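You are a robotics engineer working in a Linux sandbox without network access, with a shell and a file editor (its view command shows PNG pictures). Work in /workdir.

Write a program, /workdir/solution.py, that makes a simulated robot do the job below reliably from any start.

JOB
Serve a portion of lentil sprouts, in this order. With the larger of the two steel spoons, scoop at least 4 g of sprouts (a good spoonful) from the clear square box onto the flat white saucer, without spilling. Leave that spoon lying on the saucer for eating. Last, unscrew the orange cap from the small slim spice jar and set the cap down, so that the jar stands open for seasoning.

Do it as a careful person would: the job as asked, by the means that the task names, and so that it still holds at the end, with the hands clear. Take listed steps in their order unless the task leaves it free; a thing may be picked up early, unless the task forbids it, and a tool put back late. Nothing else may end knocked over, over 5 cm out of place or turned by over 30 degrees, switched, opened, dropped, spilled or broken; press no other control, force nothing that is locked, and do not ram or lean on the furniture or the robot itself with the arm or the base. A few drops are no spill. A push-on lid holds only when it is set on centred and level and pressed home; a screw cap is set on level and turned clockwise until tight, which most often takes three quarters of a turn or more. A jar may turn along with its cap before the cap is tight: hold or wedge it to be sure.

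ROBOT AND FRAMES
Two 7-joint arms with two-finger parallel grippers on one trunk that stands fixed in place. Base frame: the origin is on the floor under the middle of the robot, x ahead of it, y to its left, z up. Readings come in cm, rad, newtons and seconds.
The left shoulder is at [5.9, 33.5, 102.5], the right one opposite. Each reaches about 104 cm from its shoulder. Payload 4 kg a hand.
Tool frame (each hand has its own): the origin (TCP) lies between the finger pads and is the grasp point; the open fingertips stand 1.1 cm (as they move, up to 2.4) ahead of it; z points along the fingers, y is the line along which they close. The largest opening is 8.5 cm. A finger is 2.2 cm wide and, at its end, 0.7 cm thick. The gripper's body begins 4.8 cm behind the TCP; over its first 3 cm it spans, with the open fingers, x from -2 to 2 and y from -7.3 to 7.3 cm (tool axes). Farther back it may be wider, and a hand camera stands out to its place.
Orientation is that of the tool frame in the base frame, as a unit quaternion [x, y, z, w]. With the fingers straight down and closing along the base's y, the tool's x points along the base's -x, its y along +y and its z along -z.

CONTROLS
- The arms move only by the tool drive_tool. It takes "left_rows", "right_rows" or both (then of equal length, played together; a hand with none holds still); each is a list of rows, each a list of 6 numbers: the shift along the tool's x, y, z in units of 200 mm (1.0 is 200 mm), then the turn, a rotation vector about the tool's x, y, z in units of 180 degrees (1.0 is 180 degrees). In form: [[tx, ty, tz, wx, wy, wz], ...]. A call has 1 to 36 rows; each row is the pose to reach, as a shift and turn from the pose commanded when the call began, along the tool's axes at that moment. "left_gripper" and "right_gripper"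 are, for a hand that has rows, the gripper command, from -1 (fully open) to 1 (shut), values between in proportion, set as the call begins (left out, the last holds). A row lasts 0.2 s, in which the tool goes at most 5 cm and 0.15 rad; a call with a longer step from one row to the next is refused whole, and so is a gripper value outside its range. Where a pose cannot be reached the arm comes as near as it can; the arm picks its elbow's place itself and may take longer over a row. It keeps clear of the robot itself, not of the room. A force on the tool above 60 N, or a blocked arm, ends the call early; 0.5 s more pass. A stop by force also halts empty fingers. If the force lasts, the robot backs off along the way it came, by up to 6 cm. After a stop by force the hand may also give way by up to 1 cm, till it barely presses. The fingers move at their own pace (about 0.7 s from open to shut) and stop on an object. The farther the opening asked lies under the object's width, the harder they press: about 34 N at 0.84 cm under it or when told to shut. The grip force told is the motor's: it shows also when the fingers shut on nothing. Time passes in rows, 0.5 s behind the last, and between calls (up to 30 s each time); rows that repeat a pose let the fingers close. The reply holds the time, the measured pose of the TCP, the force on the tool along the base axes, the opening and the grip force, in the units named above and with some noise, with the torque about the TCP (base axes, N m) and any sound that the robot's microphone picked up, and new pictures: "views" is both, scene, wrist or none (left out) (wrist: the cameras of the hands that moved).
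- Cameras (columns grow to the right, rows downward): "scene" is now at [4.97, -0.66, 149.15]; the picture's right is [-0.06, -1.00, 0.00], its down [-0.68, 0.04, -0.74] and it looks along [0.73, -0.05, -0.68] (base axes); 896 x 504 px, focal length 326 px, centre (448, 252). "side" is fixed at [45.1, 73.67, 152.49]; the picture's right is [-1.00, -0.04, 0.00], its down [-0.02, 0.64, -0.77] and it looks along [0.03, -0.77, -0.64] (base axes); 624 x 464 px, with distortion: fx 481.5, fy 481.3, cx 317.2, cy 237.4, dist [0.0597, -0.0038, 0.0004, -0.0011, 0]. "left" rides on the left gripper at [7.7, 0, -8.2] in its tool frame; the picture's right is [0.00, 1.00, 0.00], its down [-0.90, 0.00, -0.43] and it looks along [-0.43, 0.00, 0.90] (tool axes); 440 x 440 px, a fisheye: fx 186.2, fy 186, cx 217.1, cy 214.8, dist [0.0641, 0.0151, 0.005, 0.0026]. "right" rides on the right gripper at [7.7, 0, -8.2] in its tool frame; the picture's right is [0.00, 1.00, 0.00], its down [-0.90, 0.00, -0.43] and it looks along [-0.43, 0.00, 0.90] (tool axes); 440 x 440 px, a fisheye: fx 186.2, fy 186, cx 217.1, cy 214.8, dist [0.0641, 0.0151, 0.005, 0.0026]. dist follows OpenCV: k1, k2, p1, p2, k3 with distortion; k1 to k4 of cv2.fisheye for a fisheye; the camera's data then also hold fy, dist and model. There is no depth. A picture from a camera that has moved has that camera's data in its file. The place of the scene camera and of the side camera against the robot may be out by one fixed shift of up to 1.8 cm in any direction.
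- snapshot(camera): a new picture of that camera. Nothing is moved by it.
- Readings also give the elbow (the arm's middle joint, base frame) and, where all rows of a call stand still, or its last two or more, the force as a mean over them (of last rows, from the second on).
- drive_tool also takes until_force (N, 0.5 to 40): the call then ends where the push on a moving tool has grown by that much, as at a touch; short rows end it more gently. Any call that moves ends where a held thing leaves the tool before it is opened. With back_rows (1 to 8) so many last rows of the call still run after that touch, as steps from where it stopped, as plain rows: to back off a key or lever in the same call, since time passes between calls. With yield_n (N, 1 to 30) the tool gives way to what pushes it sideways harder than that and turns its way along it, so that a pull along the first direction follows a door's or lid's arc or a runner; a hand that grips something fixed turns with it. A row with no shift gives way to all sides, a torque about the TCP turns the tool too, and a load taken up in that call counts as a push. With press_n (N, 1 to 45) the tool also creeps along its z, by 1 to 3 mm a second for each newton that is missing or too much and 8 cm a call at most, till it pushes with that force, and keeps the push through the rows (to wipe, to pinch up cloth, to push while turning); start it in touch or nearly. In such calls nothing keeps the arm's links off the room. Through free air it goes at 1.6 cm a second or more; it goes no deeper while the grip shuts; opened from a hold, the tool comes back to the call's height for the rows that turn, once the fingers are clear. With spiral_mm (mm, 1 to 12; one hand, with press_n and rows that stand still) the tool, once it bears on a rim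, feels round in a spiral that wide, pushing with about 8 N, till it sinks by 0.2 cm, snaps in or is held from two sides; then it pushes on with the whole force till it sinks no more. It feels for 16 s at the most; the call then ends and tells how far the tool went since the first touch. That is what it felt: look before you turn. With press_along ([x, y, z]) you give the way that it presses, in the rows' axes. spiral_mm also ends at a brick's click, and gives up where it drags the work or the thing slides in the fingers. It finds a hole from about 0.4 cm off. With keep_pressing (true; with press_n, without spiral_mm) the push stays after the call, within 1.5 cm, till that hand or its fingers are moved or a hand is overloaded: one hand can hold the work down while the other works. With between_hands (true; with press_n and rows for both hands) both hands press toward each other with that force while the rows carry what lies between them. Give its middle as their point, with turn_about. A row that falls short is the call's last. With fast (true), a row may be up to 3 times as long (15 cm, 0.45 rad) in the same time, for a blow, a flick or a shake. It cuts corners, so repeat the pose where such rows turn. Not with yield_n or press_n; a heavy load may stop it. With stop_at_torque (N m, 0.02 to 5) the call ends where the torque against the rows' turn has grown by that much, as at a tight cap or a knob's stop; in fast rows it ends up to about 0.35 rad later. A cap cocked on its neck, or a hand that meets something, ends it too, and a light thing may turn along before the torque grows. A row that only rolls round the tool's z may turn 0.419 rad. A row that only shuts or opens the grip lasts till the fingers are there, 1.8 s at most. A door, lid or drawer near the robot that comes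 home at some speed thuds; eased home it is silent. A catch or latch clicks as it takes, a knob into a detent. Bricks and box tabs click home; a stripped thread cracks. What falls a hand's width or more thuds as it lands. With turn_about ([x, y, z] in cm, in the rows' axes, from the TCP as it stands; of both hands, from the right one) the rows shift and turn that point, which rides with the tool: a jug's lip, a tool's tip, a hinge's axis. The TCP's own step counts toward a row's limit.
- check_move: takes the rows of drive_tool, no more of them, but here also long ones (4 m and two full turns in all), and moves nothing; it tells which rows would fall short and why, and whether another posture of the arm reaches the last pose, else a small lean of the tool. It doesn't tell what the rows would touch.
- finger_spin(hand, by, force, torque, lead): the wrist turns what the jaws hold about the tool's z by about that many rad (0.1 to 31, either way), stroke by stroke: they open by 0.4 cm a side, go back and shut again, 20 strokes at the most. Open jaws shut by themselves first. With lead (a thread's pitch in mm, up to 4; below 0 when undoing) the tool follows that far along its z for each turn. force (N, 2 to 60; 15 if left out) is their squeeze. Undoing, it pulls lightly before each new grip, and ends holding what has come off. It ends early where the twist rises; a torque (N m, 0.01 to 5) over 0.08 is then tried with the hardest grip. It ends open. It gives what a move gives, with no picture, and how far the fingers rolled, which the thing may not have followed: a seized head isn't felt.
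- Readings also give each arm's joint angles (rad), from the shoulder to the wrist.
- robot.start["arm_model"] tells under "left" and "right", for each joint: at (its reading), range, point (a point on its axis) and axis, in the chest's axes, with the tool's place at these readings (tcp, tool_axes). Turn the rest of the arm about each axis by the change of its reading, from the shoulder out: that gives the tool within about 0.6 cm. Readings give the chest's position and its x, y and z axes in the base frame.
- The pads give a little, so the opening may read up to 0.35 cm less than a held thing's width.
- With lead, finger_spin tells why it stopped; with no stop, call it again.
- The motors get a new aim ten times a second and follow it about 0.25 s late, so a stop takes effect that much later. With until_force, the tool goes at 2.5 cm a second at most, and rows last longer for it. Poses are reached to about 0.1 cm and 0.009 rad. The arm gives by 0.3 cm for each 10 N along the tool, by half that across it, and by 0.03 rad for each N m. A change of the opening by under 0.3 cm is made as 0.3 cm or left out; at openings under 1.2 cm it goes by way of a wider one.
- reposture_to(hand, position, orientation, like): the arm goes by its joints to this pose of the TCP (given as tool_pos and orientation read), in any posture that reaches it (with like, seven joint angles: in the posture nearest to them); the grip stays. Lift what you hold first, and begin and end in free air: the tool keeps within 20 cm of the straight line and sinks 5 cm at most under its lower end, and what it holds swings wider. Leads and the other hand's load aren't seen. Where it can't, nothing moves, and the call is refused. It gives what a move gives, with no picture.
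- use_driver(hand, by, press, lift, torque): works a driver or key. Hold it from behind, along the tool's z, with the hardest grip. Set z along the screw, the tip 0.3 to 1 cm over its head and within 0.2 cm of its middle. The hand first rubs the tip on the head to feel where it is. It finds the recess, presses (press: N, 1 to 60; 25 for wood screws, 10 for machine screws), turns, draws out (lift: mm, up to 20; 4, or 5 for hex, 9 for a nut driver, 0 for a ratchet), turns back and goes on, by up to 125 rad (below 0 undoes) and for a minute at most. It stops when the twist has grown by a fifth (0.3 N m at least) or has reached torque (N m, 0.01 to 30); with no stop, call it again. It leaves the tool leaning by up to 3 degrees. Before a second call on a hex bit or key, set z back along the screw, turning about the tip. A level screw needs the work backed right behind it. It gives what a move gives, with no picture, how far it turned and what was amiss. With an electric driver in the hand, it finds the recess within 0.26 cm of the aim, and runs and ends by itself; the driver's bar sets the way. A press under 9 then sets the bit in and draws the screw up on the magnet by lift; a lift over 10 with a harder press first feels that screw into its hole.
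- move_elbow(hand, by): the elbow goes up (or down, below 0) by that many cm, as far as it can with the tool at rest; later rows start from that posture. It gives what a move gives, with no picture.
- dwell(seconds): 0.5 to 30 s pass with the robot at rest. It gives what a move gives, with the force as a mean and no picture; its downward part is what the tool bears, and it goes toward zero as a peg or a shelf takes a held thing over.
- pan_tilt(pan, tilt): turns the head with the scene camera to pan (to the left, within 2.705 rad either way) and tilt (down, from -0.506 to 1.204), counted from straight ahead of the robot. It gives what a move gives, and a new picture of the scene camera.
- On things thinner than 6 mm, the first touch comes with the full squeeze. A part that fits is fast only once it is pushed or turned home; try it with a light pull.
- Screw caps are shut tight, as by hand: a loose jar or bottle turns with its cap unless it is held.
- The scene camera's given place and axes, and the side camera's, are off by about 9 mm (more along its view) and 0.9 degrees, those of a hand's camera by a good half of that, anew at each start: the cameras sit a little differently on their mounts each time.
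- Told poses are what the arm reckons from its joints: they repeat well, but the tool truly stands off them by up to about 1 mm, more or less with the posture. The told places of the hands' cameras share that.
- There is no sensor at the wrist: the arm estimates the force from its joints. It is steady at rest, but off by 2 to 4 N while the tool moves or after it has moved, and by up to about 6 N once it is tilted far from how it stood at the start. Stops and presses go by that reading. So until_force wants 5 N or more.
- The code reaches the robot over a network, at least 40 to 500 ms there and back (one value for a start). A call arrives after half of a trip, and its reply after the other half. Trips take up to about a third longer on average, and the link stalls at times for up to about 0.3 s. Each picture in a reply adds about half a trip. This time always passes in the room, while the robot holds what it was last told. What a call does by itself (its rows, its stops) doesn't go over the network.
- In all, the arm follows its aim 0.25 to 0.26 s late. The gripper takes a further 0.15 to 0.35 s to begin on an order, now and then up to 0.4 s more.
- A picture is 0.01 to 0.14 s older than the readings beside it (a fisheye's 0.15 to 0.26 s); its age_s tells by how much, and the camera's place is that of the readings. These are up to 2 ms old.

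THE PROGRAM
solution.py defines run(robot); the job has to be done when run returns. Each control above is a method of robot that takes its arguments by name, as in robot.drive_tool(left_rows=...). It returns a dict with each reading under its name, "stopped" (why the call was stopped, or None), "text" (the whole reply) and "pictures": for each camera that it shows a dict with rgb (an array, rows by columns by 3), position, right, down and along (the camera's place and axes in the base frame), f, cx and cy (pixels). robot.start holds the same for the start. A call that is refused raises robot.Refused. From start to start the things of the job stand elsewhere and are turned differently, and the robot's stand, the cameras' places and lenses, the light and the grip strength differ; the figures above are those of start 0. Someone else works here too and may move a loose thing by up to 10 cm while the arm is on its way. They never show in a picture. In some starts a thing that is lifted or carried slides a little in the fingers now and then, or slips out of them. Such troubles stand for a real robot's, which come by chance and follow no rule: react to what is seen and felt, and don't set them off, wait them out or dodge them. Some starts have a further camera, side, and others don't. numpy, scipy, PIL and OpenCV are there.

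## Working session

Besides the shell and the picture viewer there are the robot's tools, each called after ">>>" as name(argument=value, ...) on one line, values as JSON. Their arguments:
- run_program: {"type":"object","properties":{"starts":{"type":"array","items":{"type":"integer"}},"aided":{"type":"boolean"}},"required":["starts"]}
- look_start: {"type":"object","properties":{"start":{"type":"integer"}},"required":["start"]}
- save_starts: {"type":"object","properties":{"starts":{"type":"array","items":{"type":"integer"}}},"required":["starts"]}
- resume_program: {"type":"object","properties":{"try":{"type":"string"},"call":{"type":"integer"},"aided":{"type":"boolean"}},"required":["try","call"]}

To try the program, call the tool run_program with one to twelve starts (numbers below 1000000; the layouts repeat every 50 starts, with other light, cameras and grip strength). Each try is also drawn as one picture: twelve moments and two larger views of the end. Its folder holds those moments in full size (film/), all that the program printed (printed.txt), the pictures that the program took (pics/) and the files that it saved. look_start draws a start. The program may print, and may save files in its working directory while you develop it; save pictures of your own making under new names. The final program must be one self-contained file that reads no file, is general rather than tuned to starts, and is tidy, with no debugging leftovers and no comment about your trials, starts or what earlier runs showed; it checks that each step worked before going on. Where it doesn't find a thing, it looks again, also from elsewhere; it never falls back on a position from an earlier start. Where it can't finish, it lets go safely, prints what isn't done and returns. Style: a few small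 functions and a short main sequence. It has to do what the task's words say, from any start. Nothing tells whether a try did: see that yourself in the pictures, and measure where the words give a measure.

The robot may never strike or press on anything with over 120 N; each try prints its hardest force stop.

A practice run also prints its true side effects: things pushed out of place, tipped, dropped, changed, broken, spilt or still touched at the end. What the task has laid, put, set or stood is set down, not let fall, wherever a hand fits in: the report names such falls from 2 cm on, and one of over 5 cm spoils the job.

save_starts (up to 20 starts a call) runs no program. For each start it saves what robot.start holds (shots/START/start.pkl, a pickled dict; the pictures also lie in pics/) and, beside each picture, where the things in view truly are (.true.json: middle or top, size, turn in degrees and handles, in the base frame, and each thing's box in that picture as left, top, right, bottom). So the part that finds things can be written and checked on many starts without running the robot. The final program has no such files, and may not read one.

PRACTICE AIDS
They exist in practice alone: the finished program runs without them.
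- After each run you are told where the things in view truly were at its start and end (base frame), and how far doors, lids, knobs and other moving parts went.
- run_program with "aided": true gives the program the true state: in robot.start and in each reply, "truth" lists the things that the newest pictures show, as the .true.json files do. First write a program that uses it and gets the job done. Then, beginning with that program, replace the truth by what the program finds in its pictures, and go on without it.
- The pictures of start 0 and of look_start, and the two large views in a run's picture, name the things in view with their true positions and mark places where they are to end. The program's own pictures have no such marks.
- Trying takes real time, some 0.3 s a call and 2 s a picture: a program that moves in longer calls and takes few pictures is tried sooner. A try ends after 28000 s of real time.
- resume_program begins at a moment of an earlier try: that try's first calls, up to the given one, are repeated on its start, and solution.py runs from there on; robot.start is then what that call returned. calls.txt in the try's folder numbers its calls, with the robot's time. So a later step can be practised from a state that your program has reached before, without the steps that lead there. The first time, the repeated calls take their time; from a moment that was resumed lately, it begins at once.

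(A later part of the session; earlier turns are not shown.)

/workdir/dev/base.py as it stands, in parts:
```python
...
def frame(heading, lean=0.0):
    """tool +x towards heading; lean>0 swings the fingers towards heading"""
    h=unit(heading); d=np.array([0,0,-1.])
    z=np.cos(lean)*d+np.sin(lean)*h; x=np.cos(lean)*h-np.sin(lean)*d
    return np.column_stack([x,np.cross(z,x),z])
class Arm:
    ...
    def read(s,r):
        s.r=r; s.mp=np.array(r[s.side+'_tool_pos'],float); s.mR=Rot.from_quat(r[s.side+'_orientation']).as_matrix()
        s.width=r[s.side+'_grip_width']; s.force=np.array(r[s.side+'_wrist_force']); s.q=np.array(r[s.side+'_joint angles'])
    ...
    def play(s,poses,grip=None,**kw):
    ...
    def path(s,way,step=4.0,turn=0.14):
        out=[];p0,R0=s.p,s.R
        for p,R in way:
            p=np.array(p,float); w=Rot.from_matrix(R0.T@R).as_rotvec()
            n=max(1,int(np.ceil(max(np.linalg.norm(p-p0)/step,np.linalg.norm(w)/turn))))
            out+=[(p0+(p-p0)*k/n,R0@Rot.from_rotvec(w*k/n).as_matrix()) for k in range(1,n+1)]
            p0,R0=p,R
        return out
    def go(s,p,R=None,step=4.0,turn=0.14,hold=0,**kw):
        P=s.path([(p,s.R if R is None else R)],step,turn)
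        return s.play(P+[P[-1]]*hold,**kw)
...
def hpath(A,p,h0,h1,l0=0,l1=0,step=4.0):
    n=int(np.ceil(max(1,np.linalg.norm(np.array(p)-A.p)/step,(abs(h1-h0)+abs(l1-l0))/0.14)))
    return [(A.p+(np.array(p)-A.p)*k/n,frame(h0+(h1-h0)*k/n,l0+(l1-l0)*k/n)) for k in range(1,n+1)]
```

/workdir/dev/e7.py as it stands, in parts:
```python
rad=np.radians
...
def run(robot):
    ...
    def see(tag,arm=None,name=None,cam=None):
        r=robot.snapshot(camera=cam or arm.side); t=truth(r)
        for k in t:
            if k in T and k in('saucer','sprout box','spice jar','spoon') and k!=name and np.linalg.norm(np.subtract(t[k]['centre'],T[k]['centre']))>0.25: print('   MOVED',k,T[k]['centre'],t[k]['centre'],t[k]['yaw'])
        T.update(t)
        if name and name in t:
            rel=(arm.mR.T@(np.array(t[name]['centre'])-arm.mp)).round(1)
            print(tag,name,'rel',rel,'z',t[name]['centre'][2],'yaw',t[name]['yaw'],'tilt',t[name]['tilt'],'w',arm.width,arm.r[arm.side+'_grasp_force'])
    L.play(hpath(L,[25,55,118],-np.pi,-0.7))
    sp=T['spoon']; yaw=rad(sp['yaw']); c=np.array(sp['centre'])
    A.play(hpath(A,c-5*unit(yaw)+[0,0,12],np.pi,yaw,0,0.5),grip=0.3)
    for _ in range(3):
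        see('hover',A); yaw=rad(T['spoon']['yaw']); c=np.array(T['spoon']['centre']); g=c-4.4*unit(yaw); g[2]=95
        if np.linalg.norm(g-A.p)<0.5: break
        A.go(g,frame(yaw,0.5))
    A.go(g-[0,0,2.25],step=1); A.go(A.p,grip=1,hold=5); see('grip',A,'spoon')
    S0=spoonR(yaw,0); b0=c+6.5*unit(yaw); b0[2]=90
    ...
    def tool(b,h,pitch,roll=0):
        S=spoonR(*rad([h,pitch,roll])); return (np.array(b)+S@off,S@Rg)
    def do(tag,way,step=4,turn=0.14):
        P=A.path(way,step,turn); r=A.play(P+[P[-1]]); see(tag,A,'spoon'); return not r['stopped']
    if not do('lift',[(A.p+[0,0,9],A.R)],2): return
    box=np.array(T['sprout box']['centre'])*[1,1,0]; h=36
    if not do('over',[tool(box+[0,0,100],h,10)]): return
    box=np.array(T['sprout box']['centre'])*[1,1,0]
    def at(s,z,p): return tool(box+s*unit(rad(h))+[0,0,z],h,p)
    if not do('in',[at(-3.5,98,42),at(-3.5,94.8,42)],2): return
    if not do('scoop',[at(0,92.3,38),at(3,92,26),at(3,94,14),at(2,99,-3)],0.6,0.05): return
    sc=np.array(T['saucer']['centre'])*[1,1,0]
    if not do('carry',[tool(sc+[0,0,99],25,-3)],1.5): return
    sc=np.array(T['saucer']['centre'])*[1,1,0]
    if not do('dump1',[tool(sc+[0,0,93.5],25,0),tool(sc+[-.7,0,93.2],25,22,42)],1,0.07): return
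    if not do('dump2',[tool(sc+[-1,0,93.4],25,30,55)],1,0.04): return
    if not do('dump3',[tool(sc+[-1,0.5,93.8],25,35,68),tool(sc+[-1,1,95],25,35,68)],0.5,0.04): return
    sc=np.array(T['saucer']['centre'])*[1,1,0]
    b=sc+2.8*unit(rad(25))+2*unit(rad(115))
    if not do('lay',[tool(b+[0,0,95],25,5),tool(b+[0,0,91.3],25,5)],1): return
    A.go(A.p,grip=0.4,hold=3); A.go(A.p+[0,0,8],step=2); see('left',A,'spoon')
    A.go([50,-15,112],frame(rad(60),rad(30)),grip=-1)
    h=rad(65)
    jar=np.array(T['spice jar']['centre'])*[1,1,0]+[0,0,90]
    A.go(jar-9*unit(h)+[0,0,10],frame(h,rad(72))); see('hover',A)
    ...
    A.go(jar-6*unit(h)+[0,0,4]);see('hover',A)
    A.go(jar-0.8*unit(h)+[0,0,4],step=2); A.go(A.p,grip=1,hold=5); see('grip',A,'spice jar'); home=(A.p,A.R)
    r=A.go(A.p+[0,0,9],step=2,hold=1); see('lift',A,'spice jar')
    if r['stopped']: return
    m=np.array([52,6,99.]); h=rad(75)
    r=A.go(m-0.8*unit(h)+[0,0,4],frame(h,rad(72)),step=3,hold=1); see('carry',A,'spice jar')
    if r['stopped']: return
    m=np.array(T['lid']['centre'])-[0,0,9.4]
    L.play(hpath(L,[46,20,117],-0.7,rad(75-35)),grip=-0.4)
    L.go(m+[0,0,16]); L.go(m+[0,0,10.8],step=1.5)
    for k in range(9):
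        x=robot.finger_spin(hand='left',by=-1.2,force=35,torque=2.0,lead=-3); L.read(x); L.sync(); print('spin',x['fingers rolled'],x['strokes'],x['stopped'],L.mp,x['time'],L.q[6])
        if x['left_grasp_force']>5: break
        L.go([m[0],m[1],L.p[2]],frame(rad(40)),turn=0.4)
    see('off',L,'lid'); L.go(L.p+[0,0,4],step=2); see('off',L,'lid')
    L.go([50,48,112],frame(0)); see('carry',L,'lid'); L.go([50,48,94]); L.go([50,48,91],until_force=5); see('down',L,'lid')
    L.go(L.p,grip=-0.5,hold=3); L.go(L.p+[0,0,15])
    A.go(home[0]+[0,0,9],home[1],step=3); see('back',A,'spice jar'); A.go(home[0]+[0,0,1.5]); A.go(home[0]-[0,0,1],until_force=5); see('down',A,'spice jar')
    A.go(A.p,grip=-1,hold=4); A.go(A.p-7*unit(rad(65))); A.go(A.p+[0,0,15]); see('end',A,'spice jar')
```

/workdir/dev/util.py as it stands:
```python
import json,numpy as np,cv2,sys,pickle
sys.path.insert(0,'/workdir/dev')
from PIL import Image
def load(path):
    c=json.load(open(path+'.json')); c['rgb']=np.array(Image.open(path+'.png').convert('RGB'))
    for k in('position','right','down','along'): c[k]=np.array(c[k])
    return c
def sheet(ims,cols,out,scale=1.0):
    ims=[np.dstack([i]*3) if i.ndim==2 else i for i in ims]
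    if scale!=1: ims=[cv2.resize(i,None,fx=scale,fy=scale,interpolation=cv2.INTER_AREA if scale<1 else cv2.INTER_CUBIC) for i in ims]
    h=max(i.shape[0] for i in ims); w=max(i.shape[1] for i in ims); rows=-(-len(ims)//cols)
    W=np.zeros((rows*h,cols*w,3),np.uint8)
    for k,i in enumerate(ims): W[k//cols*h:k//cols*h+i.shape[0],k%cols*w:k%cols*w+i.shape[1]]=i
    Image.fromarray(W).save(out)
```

>>> run_program(starts=[0,50], aided=true)

```text
start 0: the program ran to its end; ended at 177 s after 81 calls; force stops 0; side effects: none; picture: runs/010_start0/film.png
truly, at the start (base frame, cm): spoon middle [51.6, -15.6, 90.9], turned -35.0 degrees; sprout box middle [56.0, 3.1, 93.3], turned -90.0 degrees; saucer middle [51.6, 31.1, 90.9], turned 74.0 degrees; spice jar middle [74.3, -0.3, 95.0], turned -140.0 degrees; lid middle [74.3, -0.3, 99.4], turned -140.0 degrees
truly, at the end (base frame, cm): spoon middle [46.8, 30.9, 91.8], turned 21.0 degrees; sprout box middle [56.0, 3.1, 93.3], turned -90.0 degrees; saucer middle [51.6, 31.1, 90.9], turned 74.0 degrees; spice jar middle [74.2, -0.3, 95.0], turned -140.0 degrees; lid middle [74.2, -0.2, 99.7], turned 120.0 degrees; tumbler middle [75.0, 45.1, 94.6], turned -90.0 degrees; teaspoon middle [73.0, 55.1, 90.7], turned 10.0 degrees; kitchen scale middle [77.5, -33.2, 90.9], turned -90.0 degrees; top counter drawer middle [62.7, 58.0, 77.8], slid to 0.0 (shut 0.0, open 47.5); box lid middle [100.0, -8.0, 90.5], turned -90.0 degrees; kitchen scale tare button middle [68.9, -38.7, 91.9], slid to -0.0 (shut 0.0, open 0.2); mill head middle [84.0, 61.1, 102.1], turned to 0.0 degrees (shut 0.0, open 360.0); pepper mill middle [84.0, 61.1, 95.1], turned -90.0 degrees; bottle cap middle [88.4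, 29.3, 108.6], turned -70.0 degrees; jar lid middle [105.0, -28.5, 97.4], turned -90.0 degrees; oil bottle middle [88.4, 29.3, 99.6], turned -70.0 degrees
truly, parts that move: kitchen scale tare button slides from 0 (shut) to 2 (open) mm: -0 at the start, -0 to -0 on the way, -0 at the end; top counter drawer slides from 0 (shut) to 475 (open) mm: 0 at the start, 0 to 0 on the way, 0 at the end; dial turns from 0 (shut) to 355 (open) degrees: 0 at the start, 0 to 0 on the way, 0 at the end; mill head turns from 0 (shut) to 360 (open) degrees: 0 at the start, 0 to 0 on the way, 0 at the end; second counter drawer slides from 0 (shut) to 475 (open) mm: 0 at the start, 0 to 0 on the way, 0 at the end
grip spoon rel [ 3.  -0.1  3.7] z 90.9 yaw -35.0 tilt 0 w 1.07 33.9
lift spoon rel [ 3.  -0.   3.7] z 99.9 yaw -35.0 tilt 0 w 1.07 34.3
over spoon rel [ 3.  -0.   3.8] z 102.0 yaw 36.0 tilt 10 w 1.07 33.5
in spoon rel [ 3.  -0.1  3.7] z 99.8 yaw 36.0 tilt 42 w 1.07 33.7
scoop spoon rel [ 3.  -0.   3.8] z 99.5 yaw 36.0 tilt 3 w 1.07 33.7
carry spoon rel [ 3.  -0.1  3.7] z 99.6 yaw 25.0 tilt 3 w 1.07 33.8
dump1 spoon rel [3.  0.  3.7] z 96.2 yaw 25.0 tilt 46 w 1.07 33.8
dump2 spoon rel [3.  0.  3.8] z 97.1 yaw 26.0 tilt 60 w 1.07 33.7
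dump3 spoon rel [ 3.  -0.   3.7] z 99.0 yaw 26.0 tilt 72 w 1.07 33.4
lay spoon rel [3.  0.  3.8] z 92.7 yaw 25.0 tilt 6 w 1.07 33.8
left spoon rel [-1.3  0.1 11.6] z 91.8 yaw 21.0 tilt 5 w 2.55 0.0
grip spice jar rel [ 1.1 -0.   0.5] z 95.0 yaw -141.0 tilt 0 w 4.25 33.1
lift spice jar rel [ 1.2 -0.   0.5] z 103.9 yaw -141.0 tilt 0 w 4.25 33.4
carry spice jar rel [1.1 0.  0.5] z 103.9 yaw -130.0 tilt 0 w 4.25 32.7
spin -1.204 2 None [ 52.04   6.03 109.88] 81.0 -2.382
spin -1.204 2 None [ 52.02   5.94 109.91] 89.8 -2.45
spin -1.204 2 None [ 51.99   6.01 110.04] 98.6 -2.484
spin -1.204 2 None [ 52.03   5.99 110.16] 107.8 -2.461
spin -1.204 2 None [ 52.01   6.01 110.14] 117.2 -2.471
spin -1.204 2 None [ 51.97   6.03 110.21] 126.4 -2.416
spin -1.204 2 None [ 51.95   6.02 110.26] 135.7 -2.436
spin -1.204 2 None [ 52.04   6.04 110.32] 145.1 -2.423
spin -1.204 2 None [ 52.03   6.   110.38] 154.5 -2.463
off lid rel [ 0.1 -0.1  1.7] z 108.7 yaw 130.0 tilt 0 w 5.77 0.0
off lid rel [ 0.1 -0.1  5.7] z 108.7 yaw 130.0 tilt 0 w 5.77 0.1
carry lid rel [ 30.1 -31.   -0.8] z 112.7 yaw -80.0 tilt 0 w 5.77 0.2
STOP/short stopped in row 1 (left hand): the force on the tool changed by as much as was asked; the commanded pose now lies on the row's line, as far along as the tool got [50. 48. 91.] [49.92 47.99 91.95]
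down lid rel [  2.   41.9 -16.8] z 108.7 yaw 130.0 tilt 0 w 5.81 0.8
back spice jar rel [1.2 0.1 0.5] z 103.9 yaw -140.0 tilt 0 w 4.25 33.6
STOP/short stopped in row 1 (right hand): the force on the tool changed by as much as was asked; the commanded pose now lies on the row's line, as far along as the tool got [74. -1. 93.] [73.91 -1.   94.07]
down spice jar rel [1.1 0.1 0.5] z 95.0 yaw -140.0 tilt 0 w 4.25 32.9
end spice jar rel [-10.9  -0.   11.7] z 95.0 yaw -140.0 tilt 0 w 8.51 0.0

start 50: the program ran to its end; ended at 174 s after 81 calls; force stops 0; side effects: none; picture: runs/010_start50/film.png
truly, at the start (base frame, cm): spoon middle [51.6, -15.6, 90.9], turned -35.0 degrees; sprout box middle [56.0, 3.1, 93.3], turned -90.0 degrees; saucer middle [51.6, 31.1, 90.9], turned 74.0 degrees; spice jar middle [74.3, -0.3, 95.0], turned -140.0 degrees; lid middle [74.3, -0.3, 99.4], turned -140.0 degrees
truly, at the end (base frame, cm): spoon middle [46.9, 30.8, 91.8], turned 21.0 degrees; sprout box middle [56.0, 3.1, 93.3], turned -90.0 degrees; saucer middle [51.6, 31.1, 90.9], turned 74.0 degrees; spice jar middle [74.5, -0.2, 95.0], turned -140.0 degrees; lid middle [74.5, -0.3, 99.7], turned 123.0 degrees; tumbler middle [75.0, 45.1, 94.6], turned -90.0 degrees; teaspoon middle [73.0, 55.1, 90.7], turned 10.0 degrees; kitchen scale middle [77.5, -33.2, 90.9], turned -90.0 degrees; top counter drawer middle [62.7, 58.0, 77.8], slid to 0.0 (shut 0.0, open 47.5); box lid middle [100.0, -8.0, 90.5], turned -90.0 degrees; kitchen scale tare button middle [68.9, -38.7, 91.9], slid to -0.0 (shut 0.0, open 0.2); mill head middle [84.0, 61.1, 102.1], turned to 0.0 degrees (shut 0.0, open 360.0); pepper mill middle [84.0, 61.1, 95.1], turned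 -90.0 degrees; bottle cap middle [88.4, 29.3, 108.6], turned -70.0 degrees; oil bottle middle [88.4, 29.3, 99.6], turned -70.0 degrees; lentil jar middle [105.0, -28.5, 93.9], turned -90.0 degrees
truly, parts that move: kitchen scale tare button slides from 0 (shut) to 2 (open) mm: -0 at the start, -0 to -0 on the way, -0 at the end; top counter drawer slides from 0 (shut) to 475 (open) mm: 0 at the start, 0 to 0 on the way, 0 at the end; dial turns from 0 (shut) to 355 (open) degrees: 0 at the start, 0 to 0 on the way, 0 at the end; mill head turns from 0 (shut) to 360 (open) degrees: 0 at the start, 0 to 0 on the way, 0 at the end; second counter drawer slides from 0 (shut) to 475 (open) mm: 0 at the start, 0 to 0 on the way, 0 at the end
grip spoon rel [2.9 0.  3.8] z 90.9 yaw -35.0 tilt 1 w 1.04 33.6
lift spoon rel [2.9 0.  3.7] z 99.9 yaw -35.0 tilt 1 w 1.04 34.0
over spoon rel [2.9 0.1 3.8] z 102.0 yaw 35.0 tilt 10 w 1.04 34.1
in spoon rel [2.8 0.1 3.8] z 99.8 yaw 35.0 tilt 42 w 1.04 33.1
scoop spoon rel [2.9 0.1 3.8] z 99.5 yaw 36.0 tilt 3 w 1.04 33.9
carry spoon rel [2.9 0.1 3.8] z 99.4 yaw 25.0 tilt 3 w 1.04 33.9
dump1 spoon rel [2.9 0.  3.8] z 96.2 yaw 25.0 tilt 48 w 1.04 33.1
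dump2 spoon rel [2.9 0.  3.8] z 97.1 yaw 25.0 tilt 61 w 1.04 34.0
dump3 spoon rel [ 2.9 -0.   3.7] z 99.1 yaw 25.0 tilt 73 w 1.04 33.2
lay spoon rel [2.9 0.  3.8] z 92.7 yaw 25.0 tilt 5 w 1.04 33.9
left spoon rel [-1.4  0.2 11.6] z 91.8 yaw 21.0 tilt 6 w 2.56 0.0
grip spice jar rel [1.2 0.1 0.6] z 95.0 yaw -141.0 tilt 0 w 4.28 33.7
lift spice jar rel [1.2 0.1 0.6] z 104.0 yaw -141.0 tilt 0 w 4.28 33.8
carry spice jar rel [1.1 0.1 0.6] z 103.9 yaw -131.0 tilt 0 w 4.28 34.2
spin -1.204 2 None [ 52.13   6.07 109.84] 78.3 -2.381
spin -1.204 2 None [ 52.14   6.05 109.93] 87.5 -2.513
spin -1.204 2 None [ 52.15   6.08 110.01] 97.0 -2.423
spin -1.204 2 None [ 52.15   6.12 110.05] 106.1 -2.477
spin -1.204 2 None [ 52.16   6.08 110.13] 115.6 -2.417
spin -1.204 2 None [ 52.19   6.09 110.17] 125.0 -2.433
spin -1.204 2 None [ 52.02   6.07 110.24] 134.2 -2.431
spin -1.204 2 None [ 52.19   6.13 110.29] 143.0 -2.417
spin -1.204 2 None [ 52.07   6.08 110.38] 152.1 -2.466
off lid rel [-0.  -0.   1.7] z 108.7 yaw 133.0 tilt 1 w 5.76 0.0
off lid rel [-0.  -0.   5.7] z 108.7 yaw 133.0 tilt 1 w 5.76 0.1
carry lid rel [ 30. -31.  -1.] z 112.7 yaw -80.0 tilt 0 w 5.76 0.0
STOP/short stopped in row 1 (left hand): the force on the tool changed by as much as was asked; the commanded pose now lies on the row's line, as far along as the tool got [50. 48. 91.] [50.05 48.01 91.97]
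down lid rel [  2.1  42.  -16.6] z 108.7 yaw 133.0 tilt 1 w 5.76 0.3
back spice jar rel [1.2 0.2 0.6] z 104.0 yaw -141.0 tilt 0 w 4.28 33.1
STOP/short stopped in row 1 (right hand): the force on the tool changed by as much as was asked; the commanded pose now lies on the row's line, as far along as the tool got [74. -1. 93.] [74.04 -1.   94.08]
down spice jar rel [1.2 0.1 0.6] z 95.0 yaw -140.0 tilt 0 w 4.28 33.2
end spice jar rel [-10.9   0.1  12. ] z 95.0 yaw -140.0 tilt 0 w 8.52 0.0
```

```bash
cd /workdir
python3 - <<'E'
import sys,glob; sys.path.insert(0,'/workdir/dev')
from util import *
o=lambda f:np.array(Image.open(f).convert('RGB'))
a=[]
for s in (0,50):
    a+=[o(f)[:300,50:390] for f in sorted(glob.glob(f'runs/010_start{s}/pics/*right.png'))[8:14]]
sheet(a,6,'/tmp/a.png',0.9)
E
```

```text
(no output)
```

View /tmp/a.png

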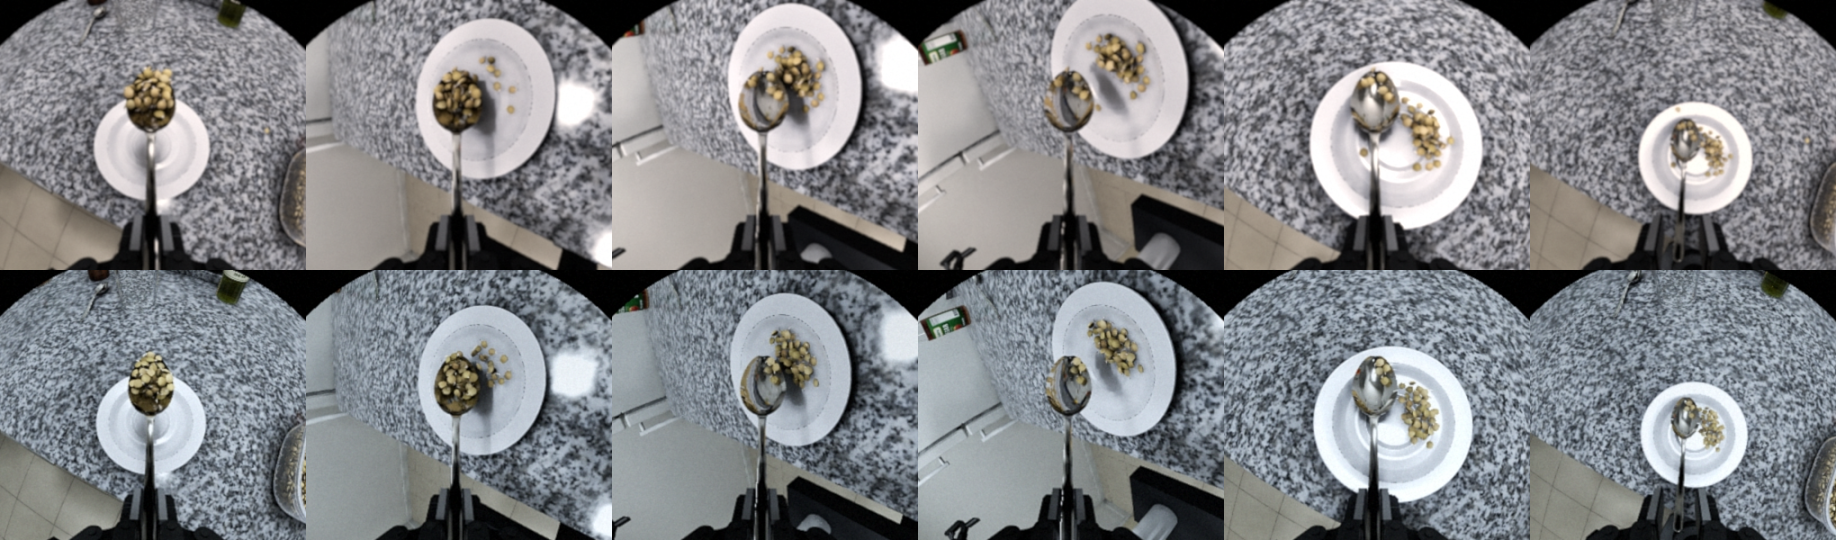

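```bash
cd /workdir && for s in 0 50; do ls -l --time-style=+%T runs/010_start$s/pics/*.png runs/010_start$s/*.* | awk '{print $6,$7}' | sed 's/runs.010_//' | sort | tr '\n' ' '; echo; done; ls -ld --time-style=+%T runs/*; grep snapshot runs/010_start0/calls.txt | tr '\n' ' '
```

```text
00:00:00 start0/calls.txt 00:00:00 start0/film.png 00:00:00 start0/pics/000_left.png 00:00:00 start0/pics/000_right.png 00:00:00 start0/pics/000_scene.png 00:00:00 start0/pics/000_side.png 00:00:00 start0/pics/004_right.png 00:00:00 start0/pics/006_right.png 00:00:00 start0/pics/009_right.png 00:00:00 start0/pics/012_right.png 00:00:00 start0/pics/014_right.png 00:00:00 start0/pics/016_right.png 00:00:00 start0/pics/020_right.png 00:00:00 start0/pics/022_right.png 00:00:00 start0/pics/025_right.png 00:00:00 start0/pics/027_right.png 00:00:00 start0/pics/030_right.png 00:00:00 start0/pics/032_right.png 00:00:00 start0/pics/036_right.png 00:00:00 start0/pics/040_right.png 00:00:00 start0/pics/042_right.png 00:00:00 start0/pics/046_right.png 00:00:00 start0/pics/049_right.png 00:00:00 start0/pics/051_right.png 00:00:00 start0/pics/083_left.png 00:00:00 start0/pics/085_left.png 00:00:00 start0/pics/087_left.png 00:00:00 start0/pics/091_left.png 00:00:00 start0/pics/095_right.png 00:00:00 start0/pics/098_right.png 00:00:00 start0/pics/103_right.png 13:24:43 start0/solution.py 13:35:37 start0/printed.txt 
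00:00:00 start50/calls.txt 00:00:00 start50/film.png 00:00:00 start50/pics/000_left.png 00:00:00 start50/pics/000_right.png 00:00:00 start50/pics/000_scene.png 00:00:00 start50/pics/000_side.png 00:00:00 start50/pics/004_right.png 00:00:00 start50/pics/006_right.png 00:00:00 start50/pics/009_right.png 00:00:00 start50/pics/012_right.png 00:00:00 start50/pics/014_right.png 00:00:00 start50/pics/016_right.png 00:00:00 start50/pics/019_right.png 00:00:00 start50/pics/021_right.png 00:00:00 start50/pics/024_right.png 00:00:00 start50/pics/026_right.png 00:00:00 start50/pics/029_right.png 00:00:00 start50/pics/031_right.png 00:00:00 start50/pics/035_right.png 00:00:00 start50/pics/039_right.png 00:00:00 start50/pics/041_right.png 00:00:00 start50/pics/045_right.png 00:00:00 start50/pics/047_right.png 00:00:00 start50/pics/049_right.png 00:00:00 start50/pics/081_left.png 00:00:00 start50/pics/083_left.png 00:00:00 start50/pics/085_left.png 00:00:00 start50/pics/089_left.png 00:00:00 start50/pics/093_right.png 00:00:00 start50/pics/096_right.png 00:00:00 start50/pics/101_right.png 13:24:43 start50/solution.py 13:35:10 start50/printed.txt 
drwxr-xr-x 4 agent agent 4096 12:21:53 runs/003_start0
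drwxr-xr-x 4 agent agent 4096 12:26:07 runs/004_start0
drwxr-xr-x 4 agent agent 4096 12:29:28 runs/005_start0
drwxr-xr-x 4 agent agent 4096 12:43:17 runs/006_start0
drwxr-xr-x 4 agent agent 4096 12:53:55 runs/007_start0
drwxr-xr-x 4 agent agent 4096 13:01:27 runs/008_start0
drwxr-xr-x 4 agent agent 4096 13:19:39 runs/009_start0
drwxr-xr-x 4 agent agent 4096 13:36:34 runs/010_start0
drwxr-xr-x 4 agent agent 4096 13:36:09 runs/010_start50
3 11.0 s snapshot 5 12.1 s snapshot 8 15.9 s snapshot 10 17.8 s snapshot 12 20.5 s snapshot 14 22.7 s snapshot 16 28.2 s snapshot 18 33.1 s snapshot 20 37.3 s snapshot 22 39.6 s snapshot 24 42.4 s snapshot 26 46.1 s snapshot 29 49.5 s snapshot 32 55.3 s snapshot 34 57.1 s snapshot 37 60.9 s snapshot 39 63.5 s snapshot 41 66.0 s snapshot 63 156.3 s snapshot 65 157.3 s snapshot 67 160.4 s snapshot 70 163.9 s snapshot 74 169.4 s snapshot 77 172.1 s snapshot 81 176.8 s snapshot 
```

```bash
cd /workdir && python3 - <<'E'
s=open('dev/e7.py').read()
a=s.index("    for k in range(9):"); b=s.index("    see('off',L,'lid'); L.go(L.p+[0,0,4]")
s=s[:a]+'''    z=L.p[2]
    for k in range(8):
        x=L.go(L.p,grip=1,hold=3); w=L.width
        P=L.path([(L.p+[0,0,0.07],frame(rad(115)))],turn=0.25 if k else 0.1); x=L.play(P[:2]); t1=x['left_torque'][2]; x=L.play(P[2:]); z+=0.07
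        if k>=3:
            A.read(x); z0=(L.mp[2],A.mp[2],L.force[2],A.force[2])
            x=L.go(L.p+[0,0,0.7],hold=1); A.read(x)
            d=np.subtract((L.mp[2],A.mp[2],L.force[2],A.force[2]),z0); print('stroke',k,w,t1,'pull',d.round(2),x['time'])
            if d[0]>0.6 and abs(d[2])<6: break
            L.go(L.p-[0,0,0.7])
        else: print('stroke',k,w,t1,x['left_torque'][2])
        L.go(L.p,grip=-0.25,hold=2)
        L.go([m[0],m[1],z],frame(rad(35)),turn=0.4)
'''+s[b:]
s=s.replace("at(2,99,-3)","at(2,99,-8)").replace("[0,0,99],25,-3)","[0,0,99],25,-8)").replace("frame(rad(75-35))","frame(rad(35))").replace("rad(75-35)","rad(35)")
s=s.replace("    if not do('dump2',[tool(sc+[-1,0,93.4],25,30,55)],1,0.04): return\n","").replace("do('dump3',[","do('dump3',[tool(sc+[-1,0,93.4],25,30,55),")
s=s.replace("    L.play(hpath(L,[25,55,118],-np.pi,-0.7))","    L.play(hpath(L,[30,50,116],-np.pi,-0.7))")
open('dev/e7.py','w').write(s)
E
cat dev/base.py dev/e7.py > solution.py
```

```text
(no output)
```

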